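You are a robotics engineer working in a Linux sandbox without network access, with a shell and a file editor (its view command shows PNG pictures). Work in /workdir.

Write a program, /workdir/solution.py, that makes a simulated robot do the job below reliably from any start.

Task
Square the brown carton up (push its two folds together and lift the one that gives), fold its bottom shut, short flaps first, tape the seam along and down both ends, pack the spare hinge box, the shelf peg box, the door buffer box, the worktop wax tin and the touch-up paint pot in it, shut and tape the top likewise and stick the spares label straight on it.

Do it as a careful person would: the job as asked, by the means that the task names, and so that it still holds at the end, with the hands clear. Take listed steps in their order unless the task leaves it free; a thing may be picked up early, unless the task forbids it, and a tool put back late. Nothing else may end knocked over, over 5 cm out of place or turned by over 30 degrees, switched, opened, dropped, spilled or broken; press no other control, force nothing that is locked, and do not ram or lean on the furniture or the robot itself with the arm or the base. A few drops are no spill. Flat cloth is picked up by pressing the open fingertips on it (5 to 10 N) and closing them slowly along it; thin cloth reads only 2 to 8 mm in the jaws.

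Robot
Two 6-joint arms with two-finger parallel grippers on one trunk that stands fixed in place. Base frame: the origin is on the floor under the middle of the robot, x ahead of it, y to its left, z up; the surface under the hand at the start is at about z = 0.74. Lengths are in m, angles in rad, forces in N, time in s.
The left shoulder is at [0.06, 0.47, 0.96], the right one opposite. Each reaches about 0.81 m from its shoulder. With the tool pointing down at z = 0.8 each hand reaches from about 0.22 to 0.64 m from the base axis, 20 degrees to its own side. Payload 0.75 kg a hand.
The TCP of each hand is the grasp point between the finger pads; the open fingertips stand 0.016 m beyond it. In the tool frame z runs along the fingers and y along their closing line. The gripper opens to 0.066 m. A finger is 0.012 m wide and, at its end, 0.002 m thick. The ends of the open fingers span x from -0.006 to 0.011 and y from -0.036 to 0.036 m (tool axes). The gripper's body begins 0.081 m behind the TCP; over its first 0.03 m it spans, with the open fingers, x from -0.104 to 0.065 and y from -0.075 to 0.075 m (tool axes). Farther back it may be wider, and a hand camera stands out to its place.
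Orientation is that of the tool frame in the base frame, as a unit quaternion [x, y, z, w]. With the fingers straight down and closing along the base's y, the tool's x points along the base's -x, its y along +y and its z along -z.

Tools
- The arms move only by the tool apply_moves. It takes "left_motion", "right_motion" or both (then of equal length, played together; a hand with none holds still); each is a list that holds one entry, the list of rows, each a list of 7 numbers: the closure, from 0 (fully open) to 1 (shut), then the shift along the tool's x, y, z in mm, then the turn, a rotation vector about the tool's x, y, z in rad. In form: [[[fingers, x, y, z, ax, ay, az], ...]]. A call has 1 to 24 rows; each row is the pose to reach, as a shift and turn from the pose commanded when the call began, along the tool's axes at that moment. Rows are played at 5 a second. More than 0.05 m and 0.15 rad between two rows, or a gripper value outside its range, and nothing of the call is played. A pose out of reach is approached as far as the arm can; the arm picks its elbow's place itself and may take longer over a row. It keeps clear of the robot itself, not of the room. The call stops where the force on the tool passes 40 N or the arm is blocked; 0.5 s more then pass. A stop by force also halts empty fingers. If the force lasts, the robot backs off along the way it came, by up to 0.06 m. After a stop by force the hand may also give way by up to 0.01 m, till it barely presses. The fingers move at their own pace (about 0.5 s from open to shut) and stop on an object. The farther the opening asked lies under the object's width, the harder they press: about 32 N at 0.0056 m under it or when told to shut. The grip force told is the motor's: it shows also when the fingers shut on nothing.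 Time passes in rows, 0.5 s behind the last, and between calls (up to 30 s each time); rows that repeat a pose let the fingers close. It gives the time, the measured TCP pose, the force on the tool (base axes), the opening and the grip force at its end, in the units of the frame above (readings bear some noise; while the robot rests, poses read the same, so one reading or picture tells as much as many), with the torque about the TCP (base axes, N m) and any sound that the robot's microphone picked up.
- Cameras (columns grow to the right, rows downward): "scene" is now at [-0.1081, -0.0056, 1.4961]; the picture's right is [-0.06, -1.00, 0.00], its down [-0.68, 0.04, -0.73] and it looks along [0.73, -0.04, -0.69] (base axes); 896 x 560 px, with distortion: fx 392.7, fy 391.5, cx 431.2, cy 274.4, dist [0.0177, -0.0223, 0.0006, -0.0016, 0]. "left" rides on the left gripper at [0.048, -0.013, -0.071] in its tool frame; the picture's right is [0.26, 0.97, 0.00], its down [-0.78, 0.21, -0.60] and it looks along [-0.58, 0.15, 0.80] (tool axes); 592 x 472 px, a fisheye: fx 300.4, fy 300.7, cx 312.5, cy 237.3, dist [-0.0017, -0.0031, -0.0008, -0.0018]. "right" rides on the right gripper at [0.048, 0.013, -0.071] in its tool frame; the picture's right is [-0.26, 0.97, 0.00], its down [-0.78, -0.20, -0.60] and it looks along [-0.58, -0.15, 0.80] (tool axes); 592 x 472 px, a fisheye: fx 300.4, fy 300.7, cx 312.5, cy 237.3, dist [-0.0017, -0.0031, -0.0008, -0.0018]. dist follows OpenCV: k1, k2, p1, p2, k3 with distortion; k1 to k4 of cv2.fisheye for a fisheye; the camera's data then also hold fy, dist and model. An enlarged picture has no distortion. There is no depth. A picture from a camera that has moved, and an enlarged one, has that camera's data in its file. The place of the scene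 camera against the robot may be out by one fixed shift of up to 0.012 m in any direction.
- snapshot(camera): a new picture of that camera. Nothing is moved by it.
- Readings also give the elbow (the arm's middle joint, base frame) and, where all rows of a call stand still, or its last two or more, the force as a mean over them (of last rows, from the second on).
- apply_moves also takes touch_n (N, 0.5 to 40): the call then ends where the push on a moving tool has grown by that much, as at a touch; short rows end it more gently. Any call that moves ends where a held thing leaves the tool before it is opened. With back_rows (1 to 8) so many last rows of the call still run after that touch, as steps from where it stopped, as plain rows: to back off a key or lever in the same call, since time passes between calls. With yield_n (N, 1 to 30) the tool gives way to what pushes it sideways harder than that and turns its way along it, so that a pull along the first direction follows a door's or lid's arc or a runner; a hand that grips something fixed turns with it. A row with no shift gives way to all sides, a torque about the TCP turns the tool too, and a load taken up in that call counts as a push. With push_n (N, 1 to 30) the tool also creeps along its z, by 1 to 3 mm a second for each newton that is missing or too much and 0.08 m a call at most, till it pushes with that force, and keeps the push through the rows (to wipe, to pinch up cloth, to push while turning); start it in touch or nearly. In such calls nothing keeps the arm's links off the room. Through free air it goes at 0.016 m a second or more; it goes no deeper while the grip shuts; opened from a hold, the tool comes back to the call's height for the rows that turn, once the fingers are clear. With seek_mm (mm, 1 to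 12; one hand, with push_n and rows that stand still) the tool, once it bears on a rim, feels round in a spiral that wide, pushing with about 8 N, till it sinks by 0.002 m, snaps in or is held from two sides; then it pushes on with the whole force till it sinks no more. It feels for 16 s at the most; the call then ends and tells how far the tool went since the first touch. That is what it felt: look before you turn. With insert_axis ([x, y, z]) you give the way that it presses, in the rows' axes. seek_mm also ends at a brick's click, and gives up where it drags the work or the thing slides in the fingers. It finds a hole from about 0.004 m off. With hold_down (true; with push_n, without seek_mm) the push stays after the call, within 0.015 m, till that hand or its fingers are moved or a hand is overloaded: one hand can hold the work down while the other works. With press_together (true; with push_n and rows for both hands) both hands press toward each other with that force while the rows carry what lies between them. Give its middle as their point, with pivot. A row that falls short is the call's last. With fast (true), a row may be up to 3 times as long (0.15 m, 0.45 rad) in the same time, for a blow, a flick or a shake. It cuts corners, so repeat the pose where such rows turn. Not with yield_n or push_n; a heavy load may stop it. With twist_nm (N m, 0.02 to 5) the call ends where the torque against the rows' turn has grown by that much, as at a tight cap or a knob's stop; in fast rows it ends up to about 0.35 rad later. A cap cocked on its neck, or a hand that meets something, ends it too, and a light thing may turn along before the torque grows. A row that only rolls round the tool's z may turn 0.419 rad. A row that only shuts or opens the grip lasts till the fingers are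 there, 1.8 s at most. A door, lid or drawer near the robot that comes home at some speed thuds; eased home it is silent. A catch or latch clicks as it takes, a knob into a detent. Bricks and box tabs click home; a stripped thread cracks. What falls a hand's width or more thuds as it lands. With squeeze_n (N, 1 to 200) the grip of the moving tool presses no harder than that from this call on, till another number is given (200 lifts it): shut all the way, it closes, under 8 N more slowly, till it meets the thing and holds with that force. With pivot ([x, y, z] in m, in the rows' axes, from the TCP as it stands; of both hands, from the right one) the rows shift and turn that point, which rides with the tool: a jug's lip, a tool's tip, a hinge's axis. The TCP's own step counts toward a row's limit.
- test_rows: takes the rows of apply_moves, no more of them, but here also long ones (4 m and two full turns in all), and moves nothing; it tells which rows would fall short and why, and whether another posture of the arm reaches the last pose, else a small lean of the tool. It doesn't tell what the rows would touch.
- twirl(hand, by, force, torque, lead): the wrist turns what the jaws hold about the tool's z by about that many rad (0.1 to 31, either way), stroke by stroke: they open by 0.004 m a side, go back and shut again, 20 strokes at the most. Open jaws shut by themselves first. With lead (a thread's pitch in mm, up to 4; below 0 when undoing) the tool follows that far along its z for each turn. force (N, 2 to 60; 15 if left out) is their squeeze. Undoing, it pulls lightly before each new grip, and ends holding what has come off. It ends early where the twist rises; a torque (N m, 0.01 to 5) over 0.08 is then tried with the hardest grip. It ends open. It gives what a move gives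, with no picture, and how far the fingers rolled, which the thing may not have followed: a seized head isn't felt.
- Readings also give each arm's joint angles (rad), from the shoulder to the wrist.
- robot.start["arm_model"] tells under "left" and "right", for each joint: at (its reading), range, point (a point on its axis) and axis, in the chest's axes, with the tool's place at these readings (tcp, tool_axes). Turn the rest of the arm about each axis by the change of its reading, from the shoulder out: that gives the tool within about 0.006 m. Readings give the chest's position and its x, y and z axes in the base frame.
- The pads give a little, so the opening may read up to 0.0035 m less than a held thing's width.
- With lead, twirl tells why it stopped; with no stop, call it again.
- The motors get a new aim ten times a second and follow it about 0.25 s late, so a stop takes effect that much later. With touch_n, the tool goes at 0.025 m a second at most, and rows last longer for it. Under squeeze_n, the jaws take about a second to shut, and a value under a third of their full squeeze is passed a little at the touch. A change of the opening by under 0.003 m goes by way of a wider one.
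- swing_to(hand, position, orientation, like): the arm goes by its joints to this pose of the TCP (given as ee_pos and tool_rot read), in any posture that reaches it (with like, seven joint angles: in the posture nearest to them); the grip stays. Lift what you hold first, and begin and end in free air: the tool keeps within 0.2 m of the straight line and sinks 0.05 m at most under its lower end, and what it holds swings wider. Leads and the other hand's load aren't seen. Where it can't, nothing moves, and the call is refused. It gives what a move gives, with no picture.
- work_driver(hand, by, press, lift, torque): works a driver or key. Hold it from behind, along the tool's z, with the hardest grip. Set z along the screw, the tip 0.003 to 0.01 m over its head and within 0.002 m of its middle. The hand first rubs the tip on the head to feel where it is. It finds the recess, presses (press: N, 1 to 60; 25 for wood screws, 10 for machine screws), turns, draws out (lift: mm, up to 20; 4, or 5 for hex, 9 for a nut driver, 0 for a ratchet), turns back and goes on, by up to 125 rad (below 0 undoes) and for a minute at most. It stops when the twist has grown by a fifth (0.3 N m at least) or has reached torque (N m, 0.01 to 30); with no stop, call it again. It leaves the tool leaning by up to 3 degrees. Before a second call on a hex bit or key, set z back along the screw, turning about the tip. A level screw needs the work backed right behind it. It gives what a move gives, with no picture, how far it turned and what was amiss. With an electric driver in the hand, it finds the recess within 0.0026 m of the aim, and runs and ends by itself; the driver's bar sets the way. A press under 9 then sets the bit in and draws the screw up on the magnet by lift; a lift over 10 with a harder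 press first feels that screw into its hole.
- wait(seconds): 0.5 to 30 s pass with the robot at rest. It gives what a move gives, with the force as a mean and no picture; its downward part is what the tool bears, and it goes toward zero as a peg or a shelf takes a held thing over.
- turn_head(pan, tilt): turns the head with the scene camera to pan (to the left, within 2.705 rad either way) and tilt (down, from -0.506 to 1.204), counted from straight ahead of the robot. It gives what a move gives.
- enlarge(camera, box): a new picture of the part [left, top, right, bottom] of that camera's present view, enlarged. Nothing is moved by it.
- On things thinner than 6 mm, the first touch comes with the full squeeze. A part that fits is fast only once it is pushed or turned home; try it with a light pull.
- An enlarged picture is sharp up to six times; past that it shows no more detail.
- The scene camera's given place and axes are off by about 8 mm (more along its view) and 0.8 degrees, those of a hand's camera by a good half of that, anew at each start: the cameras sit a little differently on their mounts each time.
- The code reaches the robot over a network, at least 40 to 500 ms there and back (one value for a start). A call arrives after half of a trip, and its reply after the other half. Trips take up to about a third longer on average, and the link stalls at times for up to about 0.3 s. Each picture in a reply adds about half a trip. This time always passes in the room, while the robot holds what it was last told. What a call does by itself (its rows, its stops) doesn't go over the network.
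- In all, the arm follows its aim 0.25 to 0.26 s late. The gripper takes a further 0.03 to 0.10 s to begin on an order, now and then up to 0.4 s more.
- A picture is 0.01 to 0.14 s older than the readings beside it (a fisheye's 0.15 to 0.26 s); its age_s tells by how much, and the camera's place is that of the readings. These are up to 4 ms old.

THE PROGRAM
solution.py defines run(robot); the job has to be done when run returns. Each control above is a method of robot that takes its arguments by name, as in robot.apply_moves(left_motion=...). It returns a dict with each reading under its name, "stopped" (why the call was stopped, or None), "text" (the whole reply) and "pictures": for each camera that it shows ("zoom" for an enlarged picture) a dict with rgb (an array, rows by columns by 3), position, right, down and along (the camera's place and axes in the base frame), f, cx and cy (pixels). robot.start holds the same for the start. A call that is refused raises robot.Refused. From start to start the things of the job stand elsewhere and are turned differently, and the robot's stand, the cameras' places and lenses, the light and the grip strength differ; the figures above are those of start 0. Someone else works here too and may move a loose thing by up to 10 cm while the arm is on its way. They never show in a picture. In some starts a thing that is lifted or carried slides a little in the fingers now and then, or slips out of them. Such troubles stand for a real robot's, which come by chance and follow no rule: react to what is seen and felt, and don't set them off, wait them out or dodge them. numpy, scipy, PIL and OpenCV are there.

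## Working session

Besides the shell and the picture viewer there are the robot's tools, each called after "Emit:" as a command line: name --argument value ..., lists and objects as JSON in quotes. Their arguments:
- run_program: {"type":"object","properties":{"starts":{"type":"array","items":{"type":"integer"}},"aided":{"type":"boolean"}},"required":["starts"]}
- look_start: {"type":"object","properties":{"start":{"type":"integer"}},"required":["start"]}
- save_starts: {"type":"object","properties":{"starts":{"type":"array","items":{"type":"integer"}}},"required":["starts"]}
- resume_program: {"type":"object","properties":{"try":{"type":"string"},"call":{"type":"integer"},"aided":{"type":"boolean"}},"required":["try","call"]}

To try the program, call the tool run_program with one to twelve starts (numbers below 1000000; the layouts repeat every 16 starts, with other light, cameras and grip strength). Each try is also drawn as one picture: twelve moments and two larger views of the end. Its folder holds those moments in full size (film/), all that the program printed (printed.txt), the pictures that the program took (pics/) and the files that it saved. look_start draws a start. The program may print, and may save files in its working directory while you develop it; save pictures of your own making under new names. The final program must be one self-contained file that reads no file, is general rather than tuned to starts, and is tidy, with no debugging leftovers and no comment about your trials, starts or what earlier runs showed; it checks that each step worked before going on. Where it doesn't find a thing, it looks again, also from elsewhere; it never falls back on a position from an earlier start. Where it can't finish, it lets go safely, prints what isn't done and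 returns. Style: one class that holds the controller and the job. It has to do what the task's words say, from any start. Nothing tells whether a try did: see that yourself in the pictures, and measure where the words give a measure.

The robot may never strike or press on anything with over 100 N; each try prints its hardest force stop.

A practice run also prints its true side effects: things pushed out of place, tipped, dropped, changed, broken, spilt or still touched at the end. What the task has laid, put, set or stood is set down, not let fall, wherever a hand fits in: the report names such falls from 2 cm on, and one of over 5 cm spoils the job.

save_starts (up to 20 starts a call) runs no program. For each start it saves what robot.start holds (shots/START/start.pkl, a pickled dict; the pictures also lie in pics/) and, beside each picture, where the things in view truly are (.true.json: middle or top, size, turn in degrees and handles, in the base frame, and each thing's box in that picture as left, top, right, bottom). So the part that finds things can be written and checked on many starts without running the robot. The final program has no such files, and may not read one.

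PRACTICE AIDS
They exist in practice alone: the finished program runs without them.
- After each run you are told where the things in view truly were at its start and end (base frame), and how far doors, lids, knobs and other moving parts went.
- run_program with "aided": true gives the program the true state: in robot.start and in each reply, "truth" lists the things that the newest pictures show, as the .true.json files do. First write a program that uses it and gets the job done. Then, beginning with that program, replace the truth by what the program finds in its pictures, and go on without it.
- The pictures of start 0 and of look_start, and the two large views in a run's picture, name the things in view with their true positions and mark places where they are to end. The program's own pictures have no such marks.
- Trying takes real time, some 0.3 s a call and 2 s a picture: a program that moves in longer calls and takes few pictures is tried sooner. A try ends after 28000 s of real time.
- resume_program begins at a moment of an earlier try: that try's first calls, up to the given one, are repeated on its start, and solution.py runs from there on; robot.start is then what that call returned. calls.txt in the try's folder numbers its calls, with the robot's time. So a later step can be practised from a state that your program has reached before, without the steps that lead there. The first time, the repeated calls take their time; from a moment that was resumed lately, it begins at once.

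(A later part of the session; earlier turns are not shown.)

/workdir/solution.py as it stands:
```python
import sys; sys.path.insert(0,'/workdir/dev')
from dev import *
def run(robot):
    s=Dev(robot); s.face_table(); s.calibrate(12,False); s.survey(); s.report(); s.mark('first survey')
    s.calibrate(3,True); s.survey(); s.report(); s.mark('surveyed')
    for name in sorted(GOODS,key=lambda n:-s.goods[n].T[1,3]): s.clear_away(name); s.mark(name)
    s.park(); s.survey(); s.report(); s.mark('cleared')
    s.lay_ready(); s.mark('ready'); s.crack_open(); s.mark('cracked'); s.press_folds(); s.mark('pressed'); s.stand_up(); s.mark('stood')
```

Emit:
run_program --starts '[13,7,0,12]' --aided true

```text
start 13: the program crashed; ended at 475 s after 234 calls; force stops 0; side effects: none; picture: runs/074_start13/film.png
truly, at the start (base frame, m): brown carton middle [0.487, -0.142, 0.742], turned -112.0 degrees; spare hinge box middle [0.392, 0.192, 0.757], turned 100.0 degrees; brown carton inside top [0.445, -0.126, 0.828], turned -112.0 degrees; shelf peg box middle [0.338, 0.027, 0.753], turned -52.0 degrees; door buffer box middle [0.494, 0.179, 0.755], turned -62.0 degrees; worktop wax tin middle [0.37, 0.286, 0.753], turned -118.0 degrees; touch-up paint pot middle [0.48, 0.069, 0.765], turned -167.0 degrees; spares label middle [0.609, 0.121, 0.815], turned -94.0 degrees; brown carton left bottom flap middle [0.416, -0.076, 0.749], turned to 0.0 degrees (shut 90.0, open 0.0); brown carton front bottom flap middle [0.399, -0.107, 0.742], turned to 0.0 degrees (shut 90.0, open 0.0); brown carton back bottom flap middle [0.337, -0.265, 0.752], turned to 0.0 degrees (shut 90.0, open 0.0); brown carton left wall middle [0.499, -0.109, 0.749],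 turned to 2.0 degrees (shut 90.0, open 0.0); label feeder middle [0.635, 0.119, 0.777], turned -94.0 degrees; brown carton back wall middle [0.424, -0.3, 0.752], turned to 178.0 degrees (shut 90.0, open 0.0); brown carton left top flap middle [0.583, -0.143, 0.749], turned to 0.0 degrees (shut 90.0, open 0.0); brown carton front top flap middle [0.574, -0.177, 0.742], turned to 0.0 degrees (shut 90.0, open 0.0)
truly, at the end (base frame, m): brown carton middle [0.516, -0.112, 0.742], turned -112.0 degrees; spare hinge box middle [0.392, 0.192, 0.757], turned 100.0 degrees; brown carton inside top [0.475, -0.096, 0.829], turned -112.0 degrees; shelf peg box middle [0.46, 0.381, 0.753], turned -135.0 degrees; door buffer box middle [0.494, 0.179, 0.755], turned -62.0 degrees; worktop wax tin middle [0.37, 0.286, 0.753], turned -118.0 degrees; touch-up paint pot middle [0.561, 0.278, 0.765], turned -170.0 degrees; spares label middle [0.609, 0.121, 0.815], turned -94.0 degrees
truly, parts that move: brown carton left bottom flap turns from 90 (shut) to 0 (open) degrees: 0 at the start, 0 to 0 on the way, 0 at the end; brown carton front bottom flap turns from 90 (shut) to 0 (open) degrees: 0 at the start, -0.4 to 0.1 on the way, -0.4 at the end; brown carton back bottom flap turns from 90 (shut) to 0 (open) degrees: 0 at the start, 0 to 0 on the way, 0 at the end; brown carton left wall turns from 90 (shut) to 0 (open) degrees: 2 at the start, 2 to 36.2 on the way, 9.4 at the end; brown carton back wall turns from 90 (shut) to 0 (open) degrees: 178 at the start, 143.8 to 178 on the way, 170.6 at the end; brown carton left top flap turns from 90 (shut) to 0 (open) degrees: 0 at the start, 0 to 0 on the way, 0 at the end; brown carton front top flap turns from 90 (shut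) to 0 (open) degrees: 0 at the start, 0 to 0.2 on the way, 0.2 at the end; brown carton back top flap turns from 90 (shut) to 0 (open) degrees: 0 at the start, 0 to 0 on the way, 0 at the end
eder [1.1 0.8] -0.8; tape gun [-0.6 -2.1] 0.1; touch-up pai [0.9 1.2] 3.6; shelf peg bo [0.4 1.7] 0.3; edge 0.258 leaflet [ 0.84 -0.25] -1 [0.1  0.22 0.13]
== cleared [169]
[170] carton [ 0.483 -0.141] [-111.6    2. ] fit 0.40 | err [-4.  1.] 0.4 wall None tilt 0
[171] carton [ 0.484 -0.142] [-111.8    2. ] fit 0.41 | err [-3.  0.] 0.2 wall None tilt 0
site [ 0.48 -0.11] -90 0.93
[174] carton [ 0.484 -0.142] [-111.9    2. ] fit 0.37 | err [-3. -0.] 0.1 wall 2.0 tilt 0
[180] carton [ 0.501 -0.119] [-109.2    2. ] fit 0.41 | err [-3.  0.] -0.2 wall None tilt 0
[181] carton [ 0.501 -0.119] [-109.2    2. ] fit 0.41 | err [-3.  0.] -0.2 wall None tilt 0
[184] carton [ 0.501 -0.119] [-109.3    2. ] fit 0.37 | err [-3. -0.] -0.3 wall 2.0 tilt 0
[190] carton [ 0.5   -0.118] [-109.    2.] fit 0.41 | err [-3.  1.] 0.0 wall None tilt 0
[191] carton [ 0.5   -0.118] [-108.9    2. ] fit 0.41 | err [-3.  1.] 0.1 wall None tilt 0
[194] carton [ 0.5   -0.119] [-109.    2.] fit 0.37 | err [-3.  0.] 0.0 wall 2.0 tilt 0
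[200] carton [ 0.5   -0.118] [-108.9    2. ] fit 0.41 | err [-3.  1.] 0.1 wall None tilt 0
[201] carton [ 0.5   -0.118] [-108.9    2. ] fit 0.42 | err [-3.  1.] 0.1 wall None tilt 0
[204] carton [ 0.499 -0.118] [-108.8    2. ] fit 0.37 | err [-4.  1.] 0.2 wall 2.0 tilt 0
[210] carton [ 0.5   -0.118] [-108.9    2.1] fit 0.41 | err [-3. -0.] 0.1 wall None tilt 0
[211] carton [ 0.499 -0.118] [-108.7    2.1] fit 0.41 | err [-4.  0.] 0.3 wall None tilt 0
== ready [211]
[215] carton [ 0.499 -0.118] [-108.8    2.1] fit 0.38 | err [-4. -0.] 0.2 wall 2.0 tilt 0
[217] touch right [ 0.33 -0.38] z 1.1 lag 4.1 F [-9. -7. 19.]
[220] touch left [ 0.35 -0.06] z 0.7 lag 4.7 F [-3.  6.  5.]
[233] carton [ 0.514 -0.113] [-112.    10.6] fit 0.37 | err [-2. -1.] 0.0 wall None tilt 0
[234] carton [ 0.514 -0.112] [-111.9    9.1] fit 0.38 | err [-2.  0.] 0.1 wall None tilt 0
Traceback (most recent call last):
  File "solution.py", line 8, in run
    s.lay_ready(); s.mark('ready'); s.crack_open(); s.mark('cracked'); s.press_folds(); s.mark('pressed'); s.stand_up(); s.mark('stood')
                                    ~~~~~~~~~~~~^^
  File "/workdir/dev/job.py", line 1209, in crack_open
    raise Trouble("the carton has stayed flat")
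job.Trouble: the carton has stayed flat

start 7: the program crashed; ended at 241 s after 104 calls; force stops 0; side effects: none; picture: runs/074_start7/film.png
truly, at the start (base frame, m): brown carton middle [0.349, -0.255, 0.742], turned -64.0 degrees; spare hinge box middle [0.328, 0.19, 0.757], turned 78.0 degrees; brown carton inside top [0.309, -0.275, 0.828], turned -64.0 degrees; shelf peg box middle [0.403, -0.034, 0.753], turned 71.0 degrees; door buffer box middle [0.358, 0.081, 0.755], turned -150.0 degrees; worktop wax tin middle [0.312, -0.047, 0.753], turned -117.0 degrees; touch-up paint pot middle [0.493, -0.078, 0.765], turned 164.0 degrees; spares label middle [0.476, 0.109, 0.815], turned -88.0 degrees; label feeder middle [0.502, 0.11, 0.777], turned -88.0 degrees; brown carton left top flap middle [0.414, -0.184, 0.749], turned to 0.0 degrees (shut 90.0, open 0.0); brown carton left wall middle [0.333, -0.224, 0.749], turned to 2.0 degrees (shut 90.0, open 0.0); brown carton front top flap middle [0.433, -0.214, 0.742], turned to 0.0 degrees (shut 90.0, open 0.0); brown carton back wall middle [0.424, -0.408, 0.752], turned to 178.0 degrees (shut 90.0, open 0.0); brown carton back bottom flap middle [0.34, -0.449, 0.752], turned to 0.0 degrees (shut 90.0, open 0.0); brown carton back top flap middle [0.508, -0.366, 0.752], turned to 0.0 degrees (shut 90.0, open 0.0); brown carton left bottom flap middle [0.252, -0.264, 0.749], turned to 0.0 degrees (shut 90.0, open 0.0)
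truly, at the end (base frame, m): brown carton middle [0.349, -0.255, 0.742], turned -64.0 degrees; spare hinge box middle [0.328, 0.19, 0.757], turned 78.0 degrees; brown carton inside top [0.309, -0.275, 0.828], turned -64.0 degrees; shelf peg box middle [0.403, -0.034, 0.753], turned 71.0 degrees; door buffer box middle [0.358, 0.081, 0.755], turned -150.0 degrees; worktop wax tin middle [0.312, -0.047, 0.753], turned -117.0 degrees; touch-up paint pot middle [0.493, -0.078, 0.765], turned 164.0 degrees; spares label middle [0.476, 0.109, 0.815], turned -88.0 degrees; blue tape gun middle [0.368, -0.641, 0.769], turned -4.0 degrees; brown carton back bottom flap middle [0.34, -0.449, 0.752], turned to 0.0 degrees (shut 90.0, open 0.0)
truly, parts that move: brown carton left top flap turns from 90 (shut) to 0 (open) degrees: 0 at the start, 0 to 0 on the way, 0 at the end; brown carton left wall turns from 90 (shut) to 0 (open) degrees: 2 at the start, 2 to 2 on the way, 2 at the end; brown carton front top flap turns from 90 (shut) to 0 (open) degrees: 0 at the start, 0 to 0 on the way, 0 at the end; brown carton back wall turns from 90 (shut) to 0 (open) degrees: 178 at the start, 178 to 178 on the way, 178 at the end; brown carton back bottom flap turns from 90 (shut) to 0 (open) degrees: 0 at the start, 0 to 0 on the way, 0 at the end; brown carton back top flap turns from 90 (shut) to 0 (open) degrees: 0 at the start, 0 to 0 on the way, 0 at the end; brown carton left bottom flap turns from 90 (shut) to 0 (open) degrees: 0 at the start, 0 to 0 on the way, 0 at the end; brown carton front bottom flap turns from 90 (shut) to 0 (open) degrees: 0 at the start, 0 to 0 on the way, 0 at the end
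[85] carton [ 0.353 -0.256] [-63.8   2. ] fit 0.38 | err [ 4. -1.] 0.2 wall None tilt 0
[86] carton [ 0.352 -0.255] [-63.9   2. ] fit 0.36 | err [ 3. -0.] 0.1 wall None tilt 0
spare hinge  [2.  0.8] -0.4; shelf peg bo [2.7 1.3] -1.3; door buffer  [2.9 0.6] 0.4; worktop wax  [2.8 0.9] 81.8; touch-up pai [4.6 1.2] 48.9; label feeder [3.2 1.6] 0.0; tape gun [ 5.7 -1.2] -0.3; edge 0.226 leaflet [ 0.72 -0.39] 11 [0.1  0.22 0.13]
== first survey [86]
[90] touch left [0.51 0.33] z 1.7 lag 5.6 F [-7.  3. 18.]
[95] touch left [0.54 0.34] z 1.4 lag 5.4 F [-5.  2. 13.]
[100] touch left [0.51 0.31] z 2.1 lag 6.2 F [-6.  2. 12.]
Traceback (most recent call last):
  File "solution.py", line 5, in run
    s.calibrate(3,True); s.survey(); s.report(); s.mark('surveyed')
    ~~~~~~~~~~~^^^^^^^^
  File "/workdir/dev/job.py", line 817, in calibrate
    T = self.showing(hand, *((TABLE, TABLE, 65) if touch else (0.85, 1.02, 15)))
  File "/workdir/dev/job.py", line 809, in showing
    raise Trouble(f"no place to show the {hand} fingers")
job.Trouble: no place to show the right fingers

start 0: the program crashed; ended at 258 s after 105 calls; force stops 0; side effects: none; picture: runs/074_start0/film.png
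truly, at the start (base frame, m): brown carton middle [0.421, -0.212, 0.742], turned -76.0 degrees; spare hinge box middle [0.295, 0.156, 0.757], turned -90.0 degrees; brown carton inside top [0.378, -0.223, 0.828], turned -76.0 degrees; shelf peg box middle [0.295, 0.047, 0.753], turned -54.0 degrees; door buffer box middle [0.447, 0.244, 0.755], turned 159.0 degrees; worktop wax tin middle [0.436, -0.006, 0.753], turned -93.0 degrees; touch-up paint pot middle [0.519, -0.026, 0.765], turned 159.0 degrees; spares label middle [0.45, 0.124, 0.815], turned -86.0 degrees; label feeder middle [0.476, 0.126, 0.777], turned -86.0 degrees; brown carton left bottom flap middle [0.325, -0.199, 0.749], turned to 0.0 degrees (shut 90.0, open 0.0); brown carton front bottom flap middle [0.33, -0.234, 0.742], turned to 0.0 degrees (shut 90.0, open 0.0); brown carton left wall middle [0.413, -0.178, 0.749], turned to 2.0 degrees (shut 90.0, open 0.0); brown carton back bottom flap middle [0.371, -0.399, 0.752], turned to 0.0 degrees (shut 90.0, open 0.0); brown carton back wall middle [0.462, -0.377, 0.752], turned to 178.0 degrees (shut 90.0, open 0.0); brown carton left top flap middle [0.5, -0.156, 0.749], turned to 0.0 degrees (shut 90.0, open 0.0); brown carton front top flap middle [0.512, -0.189, 0.742], turned to 0.0 degrees (shut 90.0, open 0.0)
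truly, at the end (base frame, m): brown carton middle [0.421, -0.212, 0.742], turned -76.0 degrees; spare hinge box middle [0.295, 0.156, 0.757], turned -90.0 degrees; brown carton inside top [0.378, -0.223, 0.828], turned -76.0 degrees; shelf peg box middle [0.295, 0.047, 0.753], turned -54.0 degrees; door buffer box middle [0.447, 0.244, 0.755], turned 159.0 degrees; worktop wax tin middle [0.436, -0.006, 0.753], turned -93.0 degrees; touch-up paint pot middle [0.519, -0.026, 0.765], turned 159.0 degrees; spares label middle [0.45, 0.124, 0.815], turned -86.0 degrees; blue tape gun middle [0.482, -0.564, 0.769], turned 14.0 degrees; brown carton back bottom flap middle [0.371, -0.399, 0.752], turned to 0.0 degrees (shut 90.0, open 0.0)
truly, parts that move: brown carton left bottom flap turns from 90 (shut) to 0 (open) degrees: 0 at the start, 0 to 0 on the way, 0 at the end; brown carton front bottom flap turns from 90 (shut) to 0 (open) degrees: 0 at the start, 0 to 0 on the way, 0 at the end; brown carton left wall turns from 90 (shut) to 0 (open) degrees: 2 at the start, 2 to 2 on the way, 2 at the end; brown carton back bottom flap turns from 90 (shut) to 0 (open) degrees: 0 at the start, 0 to 0 on the way, 0 at the end; brown carton back wall turns from 90 (shut) to 0 (open) degrees: 178 at the start, 178 to 178 on the way, 178 at the end; brown carton left top flap turns from 90 (shut) to 0 (open) degrees: 0 at the start, 0 to 0 on the way, 0 at the end; brown carton front top flap turns from 90 (shut) to 0 (open) degrees: 0 at the start, 0 to 0 on the way, 0 at the end; brown carton back top flap turns from 90 (shut) to 0 (open) degrees: 0 at the start, 0 to 0 on the way, 0 at the end
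[86] carton [ 0.426 -0.213] [-76.3   2. ] fit 0.38 | err [ 5. -1.] -0.3 wall None tilt 0
[87] carton [ 0.423 -0.213] [-76.1   2. ] fit 0.38 | err [ 2. -1.] -0.1 wall None tilt 0
spare hinge  [3.9 1.3] -0.3; shelf peg bo [3.8 0.9] 0.5; door buffer  [5.2 1.5] 0.6; worktop wax  [4.6 0.5] -84.5; touch-up pai [5. 0.] 14.2; label feeder [4.3 1. ] -0.5; tape gun [ 5.1 -1.5] -0.3; edge 0.222 leaflet [ 0.81 -0.37] -11 [0.1  0.22 0.13]
== first survey [87]
[91] touch left [0.51 0.33] z 3.1 lag 7.1 F [-7.  4. 19.]
[96] touch left [0.54 0.34] z 2.7 lag 6.7 F [-8.  2. 15.]
[101] touch left [0.51 0.31] z 4.0 lag 7.8 F [-8.  2. 15.]
Traceback (most recent call last):
  File "solution.py", line 5, in run
    s.calibrate(3,True); s.survey(); s.report(); s.mark('surveyed')
    ~~~~~~~~~~~^^^^^^^^
  File "/workdir/dev/job.py", line 817, in calibrate
    T = self.showing(hand, *((TABLE, TABLE, 65) if touch else (0.85, 1.02, 15)))
  File "/workdir/dev/job.py", line 809, in showing
    raise Trouble(f"no place to show the {hand} fingers")
job.Trouble: no place to show the right fingers

start 12: the program crashed; ended at 220 s after 114 calls; force stops 0; side effects: none; picture: runs/074_start12/film.png
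truly, at the start (base frame, m): brown carton middle [0.355, -0.215, 0.742], turned -90.0 degrees; spare hinge box middle [0.526, -0.024, 0.757], turned 3.0 degrees; brown carton inside top [0.31, -0.215, 0.828], turned -90.0 degrees; shelf peg box middle [0.294, 0.18, 0.753], turned 22.0 degrees; door buffer box middle [0.355, -0.057, 0.755], turned -151.0 degrees; worktop wax tin middle [0.404, 0.143, 0.753], turned -2.0 degrees; touch-up paint pot middle [0.441, -0.049, 0.765], turned -13.0 degrees; spares label middle [0.48, 0.08, 0.815], turned -90.0 degrees; label feeder middle [0.506, 0.08, 0.777], turned -90.0 degrees; brown carton back top flap middle [0.449, -0.385, 0.752], turned to 0.0 degrees (shut 90.0, open 0.0); brown carton back wall middle [0.355, -0.385, 0.752], turned to 178.0 degrees (shut 90.0, open 0.0); brown carton front top flap middle [0.449, -0.215, 0.742], turned to 0.0 degrees (shut 90.0, open 0.0); brown carton back bottom flap middle [0.261, -0.385, 0.752], turned to 0.0 degrees (shut 90.0, open 0.0); brown carton left top flap middle [0.445, -0.18, 0.749], turned to 0.0 degrees (shut 90.0, open 0.0); brown carton left wall middle [0.355, -0.18, 0.749], turned to 2.0 degrees (shut 90.0, open 0.0); brown carton left bottom flap middle [0.265, -0.18, 0.749], turned to 0.0 degrees (shut 90.0, open 0.0)
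truly, at the end (base frame, m): brown carton middle [0.355, -0.215, 0.742], turned -90.0 degrees; spare hinge box middle [0.526, -0.024, 0.757], turned 3.0 degrees; brown carton inside top [0.31, -0.215, 0.828], turned -90.0 degrees; shelf peg box middle [0.294, 0.18, 0.753], turned 22.0 degrees; door buffer box middle [0.355, -0.057, 0.755], turned -151.0 degrees; worktop wax tin middle [0.404, 0.143, 0.753], turned -2.0 degrees; touch-up paint pot middle [0.441, -0.049, 0.765], turned -13.0 degrees; spares label middle [0.48, 0.08, 0.815], turned -90.0 degrees; brown carton right top flap middle [0.445, -0.42, 0.745], turned to -0.0 degrees (shut 90.0, open 0.0); brown carton back top flap middle [0.449, -0.385, 0.752], turned to 0.0 degrees (shut 90.0, open 0.0); brown carton back wall middle [0.355, -0.385, 0.752], turned to 178.0 degrees (shut 90.0, open 0.0); carton leaflet middle [0.759, -0.32, 0.873], turned -90.0 degrees; brown carton front top flap middle [0.449, -0.215, 0.742], turned to 0.0 degrees (shut 90.0, open 0.0); blue tape gun middle [0.374, -0.656, 0.769], turned 10.0 degrees; brown carton left top flap middle [0.445, -0.18, 0.749], turned to 0.0 degrees (shut 90.0, open 0.0); brown carton back bottom flap middle [0.261, -0.385, 0.752], turned to 0.0 degrees (shut 90.0, open 0.0)
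truly, parts that move: brown carton back top flap turns from 90 (shut) to 0 (open) degrees: 0 at the start, 0 to 0 on the way, 0 at the end; brown carton back wall turns from 90 (shut) to 0 (open) degrees: 178 at the start, 178 to 178 on the way, 178 at the end; brown carton front top flap turns from 90 (shut) to 0 (open) degrees: 0 at the start, 0 to 0 on the way, 0 at the end; brown carton back bottom flap turns from 90 (shut) to 0 (open) degrees: 0 at the start, 0 to 0 on the way, 0 at the end; brown carton left top flap turns from 90 (shut) to 0 (open) degrees: 0 at the start, 0 to 0 on the way, 0 at the end; brown carton left wall turns from 90 (shut) to 0 (open) degrees: 2 at the start, 2 to 2 on the way, 2 at the end; brown carton left bottom flap turns from 90 (shut) to 0 (open) degrees: 0 at the start, 0 to 0 on the way, 0 at the end; brown carton front bottom flap turns from 90 (shut) to 0 (open) degrees: 0 at the start, 0 to 0 on the way, 0 at the end
[89] carton [ 0.354 -0.218] [-91.   2.] fit 0.38 | err [-1. -3.] -1.0 wall 2.0 tilt 0
[90] carton [ 0.354 -0.219] [-90.8   2. ] fit 0.36 | err [-1. -4.] -0.8 wall 2.0 tilt 0
spare hinge  [ 2.  -5.8] -0.4; shelf peg bo [ 3.9 -0.3] -0.1; door buffer  [ 0.5 -3.1] -0.6; worktop wax  [ 4.3 -2.6] 4.4; touch-up pai [ 2.  -3.9] 16.3; label feeder [ 3.1 -4.3] -0.9; tape gun [-8.8 -6.4] -1.0; edge 0.222 leaflet [ 0.76 -0.34] -1 [0.1  0.22 0.13]
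== first survey [90]
[94] touch left [0.51 0.33] z 2.0 lag 6.1 F [-7.  4. 18.]
[99] touch left [0.54 0.34] z 0.9 lag 4.9 F [-3. -0.  9.]
[104] touch left [0.51 0.31] z 2.5 lag 6.4 F [-4.  1.  9.]
[112] touch right [ 0.55 -0.45] z 3.8 lag 7.9 F [-5. -2. 12.]
Traceback (most recent call last):
  File "solution.py", line 5, in run
    s.calibrate(3,True); s.survey(); s.report(); s.mark('surveyed')
    ~~~~~~~~~~~^^^^^^^^
  File "/workdir/dev/job.py", line 817, in calibrate
    T = self.showing(hand, *((TABLE, TABLE, 65) if touch else (0.85, 1.02, 15)))
  File "/workdir/dev/job.py", line 809, in showing
    raise Trouble(f"no place to show the {hand} fingers")
job.Trouble: no place to show the right fingers
```

```bash
cd /workdir/runs; for r in 041 046 053; do echo "#### $r"; cat $(ls -d ${r}_*|head -1)/solution.py | tail -n +3; done; for r in 043 044 045 048; do echo "#### $r";  cat $(ls -d ${r}_*|head -1)/solution.py | tail -n +3; done | cut -c1-330
```

```text
#### 041
def run(robot):
    s=Dev(robot,('038',98)); V=[0.45,-0.2,0.9]; s.true_up('right'); s.show('sync'); s.view(V,0.25)
    c,a,e=tube(s); n=np.cross(a,-Z); Hn=(c[1]+c[2])/2+0.925*Z; m=-unit(a-e*(a@e))
    s.grip(1,'right'); s.grip(0,'left')
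    Ls=[tool((c[0]+c[1])/2+1.009*Z+0.008*n+0.006*Z,n*np.cos(D(20))-Z*np.sin(D(20)),sg*a) for sg in (1,-1)]
    L=Ls[s.choose('left',[[shift(L,0.04*Z),L] for L in Ls],without=('carton',))]
    s.travel('left',[shift(L,0.04*Z),L])
    for dz in (0.01,0.0,-0.005,-0.01):
        s.go('left',shift(L,dz*Z),step=0.005); s.show(f'dz{dz}','left')
    def P(ang,off=0.002,el=70): return tip(flap_pt(Hn,m,D(ang),0.06,off),m*np.cos(D(el))-Z*np.sin(D(el)),np.cross(Z,m))
    path=[shift(P(0,0.03,55),0.06*Z),P(0,0.03,55)]+[P(t,el=55+t/4) for t in range(0,131,10)]
    s.travel('right',path); s.go('right',path[1:3],step=0.015); s.show('touch','right'); s.mark('ready')
    for k in (6,9,12):
        s.go('right',path[k-3:k],step=0.01); s.show(f'k{k}'); s.view(V,0.25)
    s.by('right',0.1*Z); s.view(V,0.25)
#### 046
def run(robot):
    s=Dev(robot,('045',203)); V=[0.45,-0.2,0.9]
    c,a,e=tube(s); m=-unit(a-e*(a@e))
    s.closure['right']=1-0.014/0.066
    try: s.by('right',-0.008*m,step=0.003,rest=2)
    except Slip: print('slip'); s.grip(s.closure['right'],'right')
    s.show('crease','right'); s.call('wait',seconds=10); s.view(V,0.25)
    s.grip(0.5,'right'); s.by('right',0.1*Z); s.view(V,0.25); s.mark('creased')
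    s.travel('left',along(s.aim['left'],[0,0,-0.1]))
    c,a,e=tube(s); tubethings(s,c,a,e); m=unit(a-e*(a@e)); n=np.cross(a,-Z); Hn=c[0]+0.04*e+0.925*Z
    T=farcrease(Hn,m,e); P=[T(0.04,0.09),T(0.04,0.05),T(0.045,0),T(0.04,-0.028)]
    s.grip(0,'right'); print('# gaps',s.clearances('right',best_track('right',P)[1]).min(axis=0)[-3:])
    s.travel('right',P); s.go('right',P[1:],step=0.008); s.show('in','right'); s.view(V,0.25); s.mark('in')
    for g,x in ((0.045,0.028),(0.03,0.018),(0.024,0.012)):
        s.closure['right']=1-g/0.066
        try: s.go('right',T(x,-0.028,g),step=0.003,rest=2)
        except Slip: print('slip'); s.go('right',T(x,-0.028,g),step=0.003,rest=2)
        s.show(f'g{g}','right'); s.view(V,0.25)
    s.call('wait',seconds=10); s.view(V,0.25)
    s.grip(0.3,'right'); s.go('right',T(0.04,0.09)); s.view(V,0.25); s.mark('far creased')
#### 053
def run(robot):
    s=Dev(robot,('048',243)); V=[0.43,-0.17,0.9]; O,f,n=geo(s)
    s.by('right',0.04*f,step=0.008)
    s.by('left',0.08*Z-0.06*n); s.grip(0,'left'); s.view(V,0.25); O,f,n=geo(s)
    Hn=O-0.083*n-0.05*f-0.002*Z
    P=[holdpose(flap_pt(Hn,n,D(t),0.066,off),n,33) for t,off in ((40,0.03),(45,0.008),(60,0.008),(75,0.008),(90,0.008))]
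    s.travel('left',P); s.go('left',P[1:],step=0.008,push=[0*Z,-3*Z,-5*Z,-8*Z]); s.show('F','left'); s.view(V,0.25)
    T=s.aim['left']; piv=put(T,[0,0,TIP])+0.033*f
    Q=[turned(T,n,D(-3)*np.sign(np.cross(n,-f)[2])*-1,piv)]; Q.append(turned(Q[0],Z,D(29),piv)); Q.append(turned(T,Z,D(29),piv))
    print('#',[put(q,[[0,0.033,TIP],[0,-0.033,TIP]])[:,2].round(4) for q in Q],best_track('left',[T]+Q)[0])
    s.go('left',Q,step=0.008,push=[-6*Z,-6*Z,-12*Z]); s.show('straddle','left'); s.view(V,0.25)
    s.by('right',0.08*Z); s.view(V,0.25); s.mark('held')
    G=flat([0.546,-0.595,0.769],D(-8)); takegun(s,G); s.show('gun','right'); s.view(V,0.25); s.mark('gun')
#### 043
def ang(s,n): return s.st['seen']['brown carton '+n]['now']
def run(robot):
    s=Dev(robot,('042',130)); V=[0.45,-0.2,0.9]; s.view(V,0.25,True)
    L=s.aim['left']; s.go('left',along(shift(L,0.03*Z),[0,0,-0.03]),step=0.005); s.view(V,0.25)
    c,a,e=tube(s); n=np.cross(a,-Z); tubethings(s,c,a,e); L=tool((c[0]+c[1])/2+1.003*Z-0.065*a+0.006*n,n*np.cos(D(30))-Z*np.sin(D(30)),-a)
    s.travel('left',[shift(L,0.04*Z),L]); s.go('left',L,step=0.005); s.show('hold','left'); s.view(V,0.25); s.mark('moved')
    for top,hold in ((90,0),(90,10),(90,30),(90,0),(120,0),(120,20)):
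        c,a,e=tube(s); m=-unit(a-e*(a@e)); Hn=(c[1]+c[2])/2+0.925*Z; w=np.cross(Z,m); w*=np.sign(w@s.aim['right'][:3,1])
        t0=ang(s,'right bottom flap')
        P=[tip(flap_pt(Hn,m,D(t),0.062,0.004),-Z+0.1*m,w) for t in np.linspace(t0-12,top,6)]
        s.go('right',[shift(P[0],0.02*Z),P[0]]); s.go('right',P[1:],step=0.015); s.show('','right')
        if hold: s.call('wait',seconds=hold); s.show('','right')
        s.view(V,0.25,True); a1=ang(s,'right bottom flap'); s.go('right',P[::-1]+[shift(P[0],0.03*Z)]); s.view(V,0.25,True); a2=ang(s,'right bottom flap')
        s.call('wait',seconds=8); s.view(V,0.25,True); print('##',top,hold,a1,'->',a2,ang(s,'right bottom flap'),'wall',s.wall())
#### 044
def run(robot):
    s=Dev(robot,('043',182)); V=[0.45,-0.2,0.9]; s.view(V,0.25)
    c,a,e=tube(s); tubethings(s,c,a,e); m=unit(a-e*(a@e)); Hn=(c[0]+c[3])/2+0.925*Z
    P=wedgepath(Hn,m,100,np.cross(Z,-m))
    s.travel('right',P); s.go('right',P[1],step=0.01); s.show('touch','right')
    for k in (5,8,len(P)):
        s.go('right',P[k-3:k] if k<9 else P[8:],step=0.012); s.show(f'k{k}','right'); s.view(V,0.25)
    s.mark('far down')
    s.go('right',P[:2:-1]+[shift(P[3],0.04*Z)]); s.by('left',0.05*Z); s.view(V,0.25); s.mark('shorts')
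    c,a,e=tube(s); n=np.cross(a,-Z); HF=(c[0]+c[1])/2+0.929*Z; HB=(c[2]+c[3])/2+0.929*Z
    def LP(Hn,m,el0,el1,f): return [tip(flap_pt(Hn,m,D(t),0.062,off),f*np.cos(D(el))-Z*np.sin(D(el)),np.cross(Z,f)) for t,off,el in [(0,0.035,el0)]+[(t,0.004,el0+(el1-el0)*t/90) for t in range(0,91,10)]]
    L=LP(HF,n,32,38,n); R=LP(HB,-n,45,55,unit(-n-0.6*a)); s.grip(1,'left')
    s.travel('left',L); s.travel('right',R); s.mark('long ready')
    for k in (2,4,6,8):
        s.move({'left':L[k-1:k+1],'right':R[k-1:k+1]},step=0.008); s.show(f'k{k}'); s.view(V,0.25)
#### 045
def run(robot):
    s=Dev(robot,('044',194)); V=[0.45,-0.2,0.9]; s.view(V,0.25)
    c,a,e=tube(s); tubethings(s,c,a,e); m=-unit(a-e*(a@e)); Hn=c[1]+0.045*e+0.925*Z
    z=-Z*np.cos(D(25))-e*np.sin(D(25))
    def T(x,dz,g):
        o=tip(Hn+(x-g/2)*m+dz*Z,z,m)
        return o if o[:3,0]@e>0 else tip(Hn+(x-g/2)*m+dz*Z,z,-m)
    P=[T(0.05,0.06,0.066),T(0.055,0.0,0.066),T(0.055,-0.025,0.066)]
    s.grip(0,'right'); s.travel('right',P); s.go('right',P[1:],step=0.008); s.show('in','right'); s.view(V,0.25)
    for g in (0.045,0.03,0.022,0.016):
        s.closure['right']=1-g/0.066; s.go('right',T(g-0.003,-0.025,g),step=0.003,rest=2); s.show(f'g{g}','right'); s.view(V,0.25)
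    s.call('wait',seconds=10); s.view(V,0.25)
    s.grip(0.5,'right'); s.by('right',0.1*Z); s.view(V,0.25); s.mark('creased')
#### 048
def geo(s):
    c,a,e=tube(s); n=np.cross(a,-Z); O=c.mean(axis=0)+0.931*Z; f=-a
    s.things['carton']=(flat(O-0.095*Z,np.arctan2(f[1],f[0])),np.array([0.12,0.085,0.095])); return O,f,n
def run(robot):
    s=Dev(robot,('047',240)); V=[0.43,-0.17,0.9]
    for k in ('flapF','flapB'): s.things.pop(k)
    s.by('right',0.007*Z); d=np.array([-0.05,0.005,0])
    s.move({h:shift(s.aim[h],d) for h in HANDS},step=0.008); s.view(V,0.25); O,f,n=geo(s); print('#',O)
    s.by('left',0.09*Z-0.02*n); s.grip(0,'left'); s.view(V,0.25); O,f,n=geo(s)
    L=holdpose(O-0.062*f+0.006*n+0.008*Z,heading(D(-79)),30); P=[shift(L,0.07*Z-0.01*n),L]
    s.by('right',0.03*f,step=0.008)
    s.travel('left',P); s.go('left',L,step=0.008,push=-11*Z); s.show('hold'); s.view(V,0.25)
    s.by('right',0.08*Z); s.view(V,0.25); s.show('held','left'); s.mark('held')
    G=flat([0.546,-0.595,0.769],D(-8)); takegun(s,G); s.show('gun','right'); s.mark('gun')
```

```bash
cd /workdir/runs; for r in 042 056 057 058 061 063 064 065 067; do echo "#### $r"; cat $(ls -d ${r}_*|head -1)/solution.py | tail -n +3; done | cut -c1-300; grep -h "T\[" 042*/printed.txt | cut -c1-60 | head -12
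```

```text
#### 042
def run(robot):
    s=Dev(robot,('041',118)); V=[0.45,-0.2,0.9]; s.view(V,0.25)
    c,a,e=tube(s); tubethings(s,c,a,e); m=-unit(a-e*(a@e))
    P=shortpath(s,c[1],e,m,m,0.925)
    s.go('right',P[:3],step=0.02); s.show('touch','right')
    for k in (5,7,10,13):
        s.go('right',P[k-3:k] if k>7 else P[k-2:k],step=0.01); s.show(f'k{k}','right'); s.view(V,0.25)
    s.by('right',0.12*Z); s.view(V,0.25); s.mark('near done')
    c,a,e=tube(s); tubethings(s,c,a,e); m=unit(a-e*(a@e))
    P=shortpath(s,c[0],e,m,-m,0.925)
    s.travel('right',P); s.go('right',P[:3],step=0.02); s.show('touch','right')
    for k in (5,7,10,13):
        s.go('right',P[k-3:k] if k>7 else P[k-2:k],step=0.01); s.show(f'k{k}','right'); s.view(V,0.25)
    s.go("right",P[:6][::-1]); s.view(V,0.25)
#### 056
def run(robot):
    s=Dev(robot,('054',268)); O,f,n=geo(s)
    g=lambda x,h,p: gunpose(O+x*f+h*Z,D(p),f)@inverse(s.st['held'])
    fixgun(s)
    W=[(0.134,-0.022,65,-6*f),(0.134,0.005,58,-5*f),(0.133,0.02,56,-3*f),(0.118,0.028,56,0*Z),(0.108,0.014,56,-3*Z),(0.08,0.012,60,-7*Z),(0.035,0.012,64,-7*Z)]
    for k,(x,h,p,F) in enumerate(W):
        s.go('right',g(x,h,p),step=0.005,push=F); sounds(s); tshow(s,k,0.15,O+0.06*f+0.02*Z)
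    s.mark('half')
    s.by('left',0.04*Z-0.03*n,step=0.01); tshow(s,'off',0.2)
    L=holdpose(O-0.05*n+0.0*f+0.008*Z,n,33); s.go('left',shift(L,0.04*Z-0.03*n)); tshow(s,'aside',0.2)
    s.go('left',[shift(L,0.01*Z),L],step=0.008,push=[0*Z,-14*Z]); s.show('hold','left'); tshow(s,'hold',0.2); s.mark('hop')
#### 057
def run(robot):
    s=Dev(robot,('056',288)); O,f,n=geo(s)
    g=lambda x,h,p: gunpose(O+x*f+h*Z,D(p),f)@inverse(s.st['held'])
    W=[(-0.04,0.012,54,-7*Z),(-0.11,0.012,45,-7*Z),(-0.128,0.012,44,-4*Z),(-0.14,0.0,44,0*Z),(-0.134,-0.012,44,5*f),(-0.134,-0.04,44,6*f),(-0.134,-0.07,44,6*f),(-0.134,-0.07,54,6*f),(-0.137,-0.07,64,6*f),(-0.141,-0.07,72,6*f),(-0.16,-0.075,72,0*f),(-0.18,-0.03,66,0*f)]
    for k,(x,h,p,F) in enumerate(W):
        s.go('right',g(x,h,p),step=0.006,turn=0.04,push=F); sounds(s); tshow(s,k,0.15,O-0.09*f-0.01*Z)
#### 058
def run(robot):
    s=Dev(robot,('057',294)); O,f,n=geo(s)
    g=lambda x,h,p: gunpose(O+x*f+h*Z,D(p),f)@inverse(s.st['held'])
    W=[(-0.122,0.012,30,-5*Z),(-0.138,0.002,28,0*Z),(-0.136,-0.008,28,2*f),(-0.136,-0.02,28,2*f),(-0.136,-0.035,28,2*f),(-0.136,-0.05,30,2*f)]
    for k,(x,h,p,F) in enumerate(W):
        s.go('right',g(x,h,p),step=0.006,turn=0.04,push=F); sounds(s); tshow(s,k,0.1,O-0.12*f-0.02*Z)
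#### 061
def run(robot):
    s=Dev(robot,('058',300)); O,f,n=geo(s)
    g=lambda x,h,p: gunpose(O+x*f+h*Z,D(p),f)@inverse(s.st['held'])
    W=[(-0.132,-0.004,28,9*f),(-0.132,-0.03,28,9*f),(-0.132,-0.07,30,9*f),(-0.132,-0.07,56,8*f)]
    for k,(x,h,p,F) in enumerate(W):
        s.go('right',g(x,h,p),step=0.006,turn=0.04,push=F); sounds(s); tshow(s,k,0.1,O-0.12*f-0.02*Z)
    s.go('right',[g(-0.165,-0.055,52),g(-0.17,0.06,52)],step=0.012); sounds(s)
    s.by('left',0.05*Z-0.05*n); putgun(s,flat([0.546,-0.595,0.769],D(-8))); s.view(O-0.06*f,0.14); s.mark('back')
    s.travel('left',tool([0.35,0.1,1.05],-Z,Y)); O,f,n=geo(s)
    O1=np.array([0.42,-0.165,0.931]); f1=heading(D(12))
    P=[tip(O+0.04*Z,-Z,-n),tip(O,-Z,-n),tip(O1,-Z,np.cross(Z,f1))]
    s.travel('right',P); s.go('right',P[1],step=0.01,push=-6*Z); s.go('right',P[2],step=0.01,turn=0.04,push=-6*Z); s.by('right',0.05*Z); s.view(O1,0.25); s.mark('dragged')
#### 063
def run(robot):
    s=Dev(robot,('058',302)); O,f,n=geo(s)
    g=lambda x,h,p: gunpose(O+x*f+h*Z,D(p),f)@inverse(s.st['held'])
    def rep(k):
        sounds(s); l=s.lag('right')*1000; r=(roller(s)-put(s.aim['right'],s.nose['right']))*1000; print(f'     lag {l@f:.1f} {l[2]:.1f} nose {r@f:.1f} {r[2]:.1f}'); tshow(s,k,0.1,O-0.12*f-0.02*Z)
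    for x,h in ((-0.132,-0.018),(-0.127,-0.016),(-0.122,-0.014),(-0.117,-0.012),(-0.117,-0.022),(-0.117,-0.032),(-0.117,-0.045),(-0.117,-0.06)):
        s.go('right',g(x,h,26),step=0.005,turn=0.04,push=5*f); rep(x)
    s.go('right',g(-0.124,-0.06,40),step=0.005,turn=0.04,push=5*f); rep('cut')
    s.go('right',g(-0.13,-0.06,49),step=0.005,turn=0.04,push=5*f); rep('cut')
    s.go('right',[g(-0.165,-0.055,49),g(-0.17,0.07,50)],step=0.012); rep('off')
#### 064
def run(robot):
    s=Dev(robot,('061',324)); V=[0.42,-0.16,0.88]; s.view(V,0.25); O,f,n=geo(s)
    C0=np.array([*O[:2],0.929-0.082]); C1=np.array([0.42,-0.19,0.74+0.082]); f1=heading(D(15))
    best=None
    for sense in (1,-1):
        o={}
        for h in HANDS:
            c=[flippaths(C0,f,C1,f1,sense,h,r,18) for r in (1,-1)]; t=[best_track(h,p) for p in c]; i=int(np.argmax([x[0] for x in t])); o[h]=(t[i][0],c[i],t[i][1])
            print('#',sense,h,i,round(t[i][0],2),None if t[i][1] is None else dict(zip(['table']+list(s.things)+['o'],s.clearances(h,t[i][1],0).min(axis=0).round(3).tolist())))
        m=min(v[0] for v in o.values())
        if best is None or m>best[0]: best=(m,o)
    P={h:best[1][h][1] for h in HANDS}; s.grip(0,'left','right')
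    for h in HANDS: s.travel(h,P[h])
    s.mark('ready'); s.view(V,0.25)
    F=7; push=lambda k,i:{'left':F*n,'right':-F*n}
    s.move({h:P[h][1] for h in HANDS},step=0.005,push={'left':F*n,'right':-F*n}); s.show('pinch'); s.view(V,0.25)
    for a,b in ((2,3),(3,5),(5,7),(7,9),(9,11),(11,13)):
        s.move({h:P[h][a:b] for h in HANDS},step=0.015,turn=0.08,push={'left':F*n,'right':-F*n}); s.show(f'k{b}'); s.view(V,0.25)
    s.move({h:P[h][13] for h in HANDS},step=0.01); s.view(V,0.25); s.mark('flipped')
#### 065
def lab(s,tag,V,half=0.12):
    s.view(V,half,True); s.show(tag,'left'); print('   ',{k:v for k,v in s.truth.get('spares label',{}).items() if k in('centre','yaw','tilt','size')})
def run(robot):
    s=Dev(robot,('061',324)); s.view([0.42,-0.16,0.88],0.25); O,f,n=geo(s)
    s.travel('right',tool([0.3,-0.45,1.1],-Z,Y))
    Lc=np.array([0.609,0.121,0.815]); d=heading(D(-4)); E=Lc-0.057*d
    s.things['label feeder']=(flat([0.635,0.119,0.777],D(-94)),np.array([0.06,0.059,0.0375]))
    def G(p,d,el,sg): return tip(p,d*np.cos(D(el))-Z*np.sin(D(el)),sg*Z)
    c=[[G(E-0.03*d+0.015*Z,d,el,sg),G(E+0.015*d,d,el,sg),G(E-0.06*d+0.04*Z,d,el,sg)] for el in (15,20,25,30) for sg in (1,-1)]
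    i=s.choose('left',c,0.55,('label feeder',),near=0.01); P=c[i]; print('#',i); sg=(1,-1)[i%2]
    s.grip(0.55,'left'); s.travel('left',P); lab(s,'before',Lc); s.go('left',P[1],step=0.006); lab(s,'in',Lc)
    s.grip(1,'left'); lab(s,'grip',Lc); s.mark('grip')
    for k in range(3):
        s.by('left',-0.035*d+0.012*Z,step=0.006); lab(s,'pull',Lc-0.03*k*d)
    s.by('left',0.15*Z,step=0.015); lab(s,'up',s.aim['left'][:3,3]+0.04*d); s.call('snapshot',camera='left'); s.mark('up')
#### 067
def lab(s,tag,V,half=0.13):
    s.view(V,half,True); s.show(tag); print('   ',{k:v for k,v in s.truth.get('spares label',{}).items() if k in('centre','yaw','tilt')})
def run(robot):
    s=Dev(robot,('065',342)); O,f,n=geo(s,0.929); d=heading(D(-30)); f=np.cross(Z,d); sg=np.sign(s.aim["left"][2,1]); E=O-0.065*d
    def G(p,el): return tip(p,d*np.cos(D(el))-Z*np.sin(D(el)),sg*Z)
    s.load['left']=(0,np.array([[0,0,0.05,0.04],[0,0,0.09,0.04]]))
    P=[G(E+0.024*d+0.12*Z,30),G(E+0.024*d+0.07*Z,30),G(E+0.018*d+0.045*Z,28),G(E+0.015*d+0.025*Z,25),G(E+0.015*d+0.01*Z,22)]
    s.travel('left',P); del s.load['left']; V=E+0.05*d
    for T in P[1:]:
        s.go('left',T,step=0.006); lab(s,'lay',V)
    z=unit(-Z-0.6*d); R=lambda x,h: tip(E+x*d+h*Z,z,f)
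    s.grip(0.4,'right'); s.travel('right',[R(0.09,0.05),R(0.09,0)]); s.go('right',R(0.09,0.012)); s.go('right',R(0.09,0),step=0.004,push=-6*Z); lab(s,'press',V); s.mark('pressed')
    s.grip(0.8,'left'); lab(s,'open',V); s.by('left',-0.04*d+0.004*Z,step=0.006); lab(s,'out',V); s.by('left',-0.04*d+0.05*Z)
    s.go('right',R(0.01,0),step=0.008,push=-6*Z); lab(s,'wipe',V); s.by('right',0.1*Z); lab(s,'done',V)
   T[119] wall 87.8 | bot L0.6 R6.2 F-1.4 B-0.2 | top F-1.1 
   T[122] wall 87.8 | bot L0.6 R18.6 F-1.4 B-0.2 | top R0.8 
   T[124] wall 88.0 | bot L0.6 R38.3 F-1.7 B-0.2 | top R0.8 
   T[126] wall 85.5 | bot L0.6 R65.0 F-7.7 B-4.9 | top R0.8 
   T[128] wall 88.8 | bot L0.6 R78.5 F-10.4 B-1.5 | top R0.8
   T[130] wall 84.8 | bot L0.6 R40.0 F-4.3 B-1.5 | top F-1.2
   T[134] wall 83.9 | bot L21.1 R40.0 F-3.3 B-2.4 | top L-1.
   T[136] wall 83.9 | bot L30.9 R40.0 F-3.2 B-2.4 | top L-1.
   T[138] wall 77.7 | bot L32.9 R40.3 F-5.5 B-7.9 | top L-1.
   T[140] wall 74.5 | bot L25.8 R40.6 F-5.3 B-10.9 | top L-1
   T[142] wall 82.5 | bot L15.5 R39.5 F-1.4 B-3.5 | top F0.8
```

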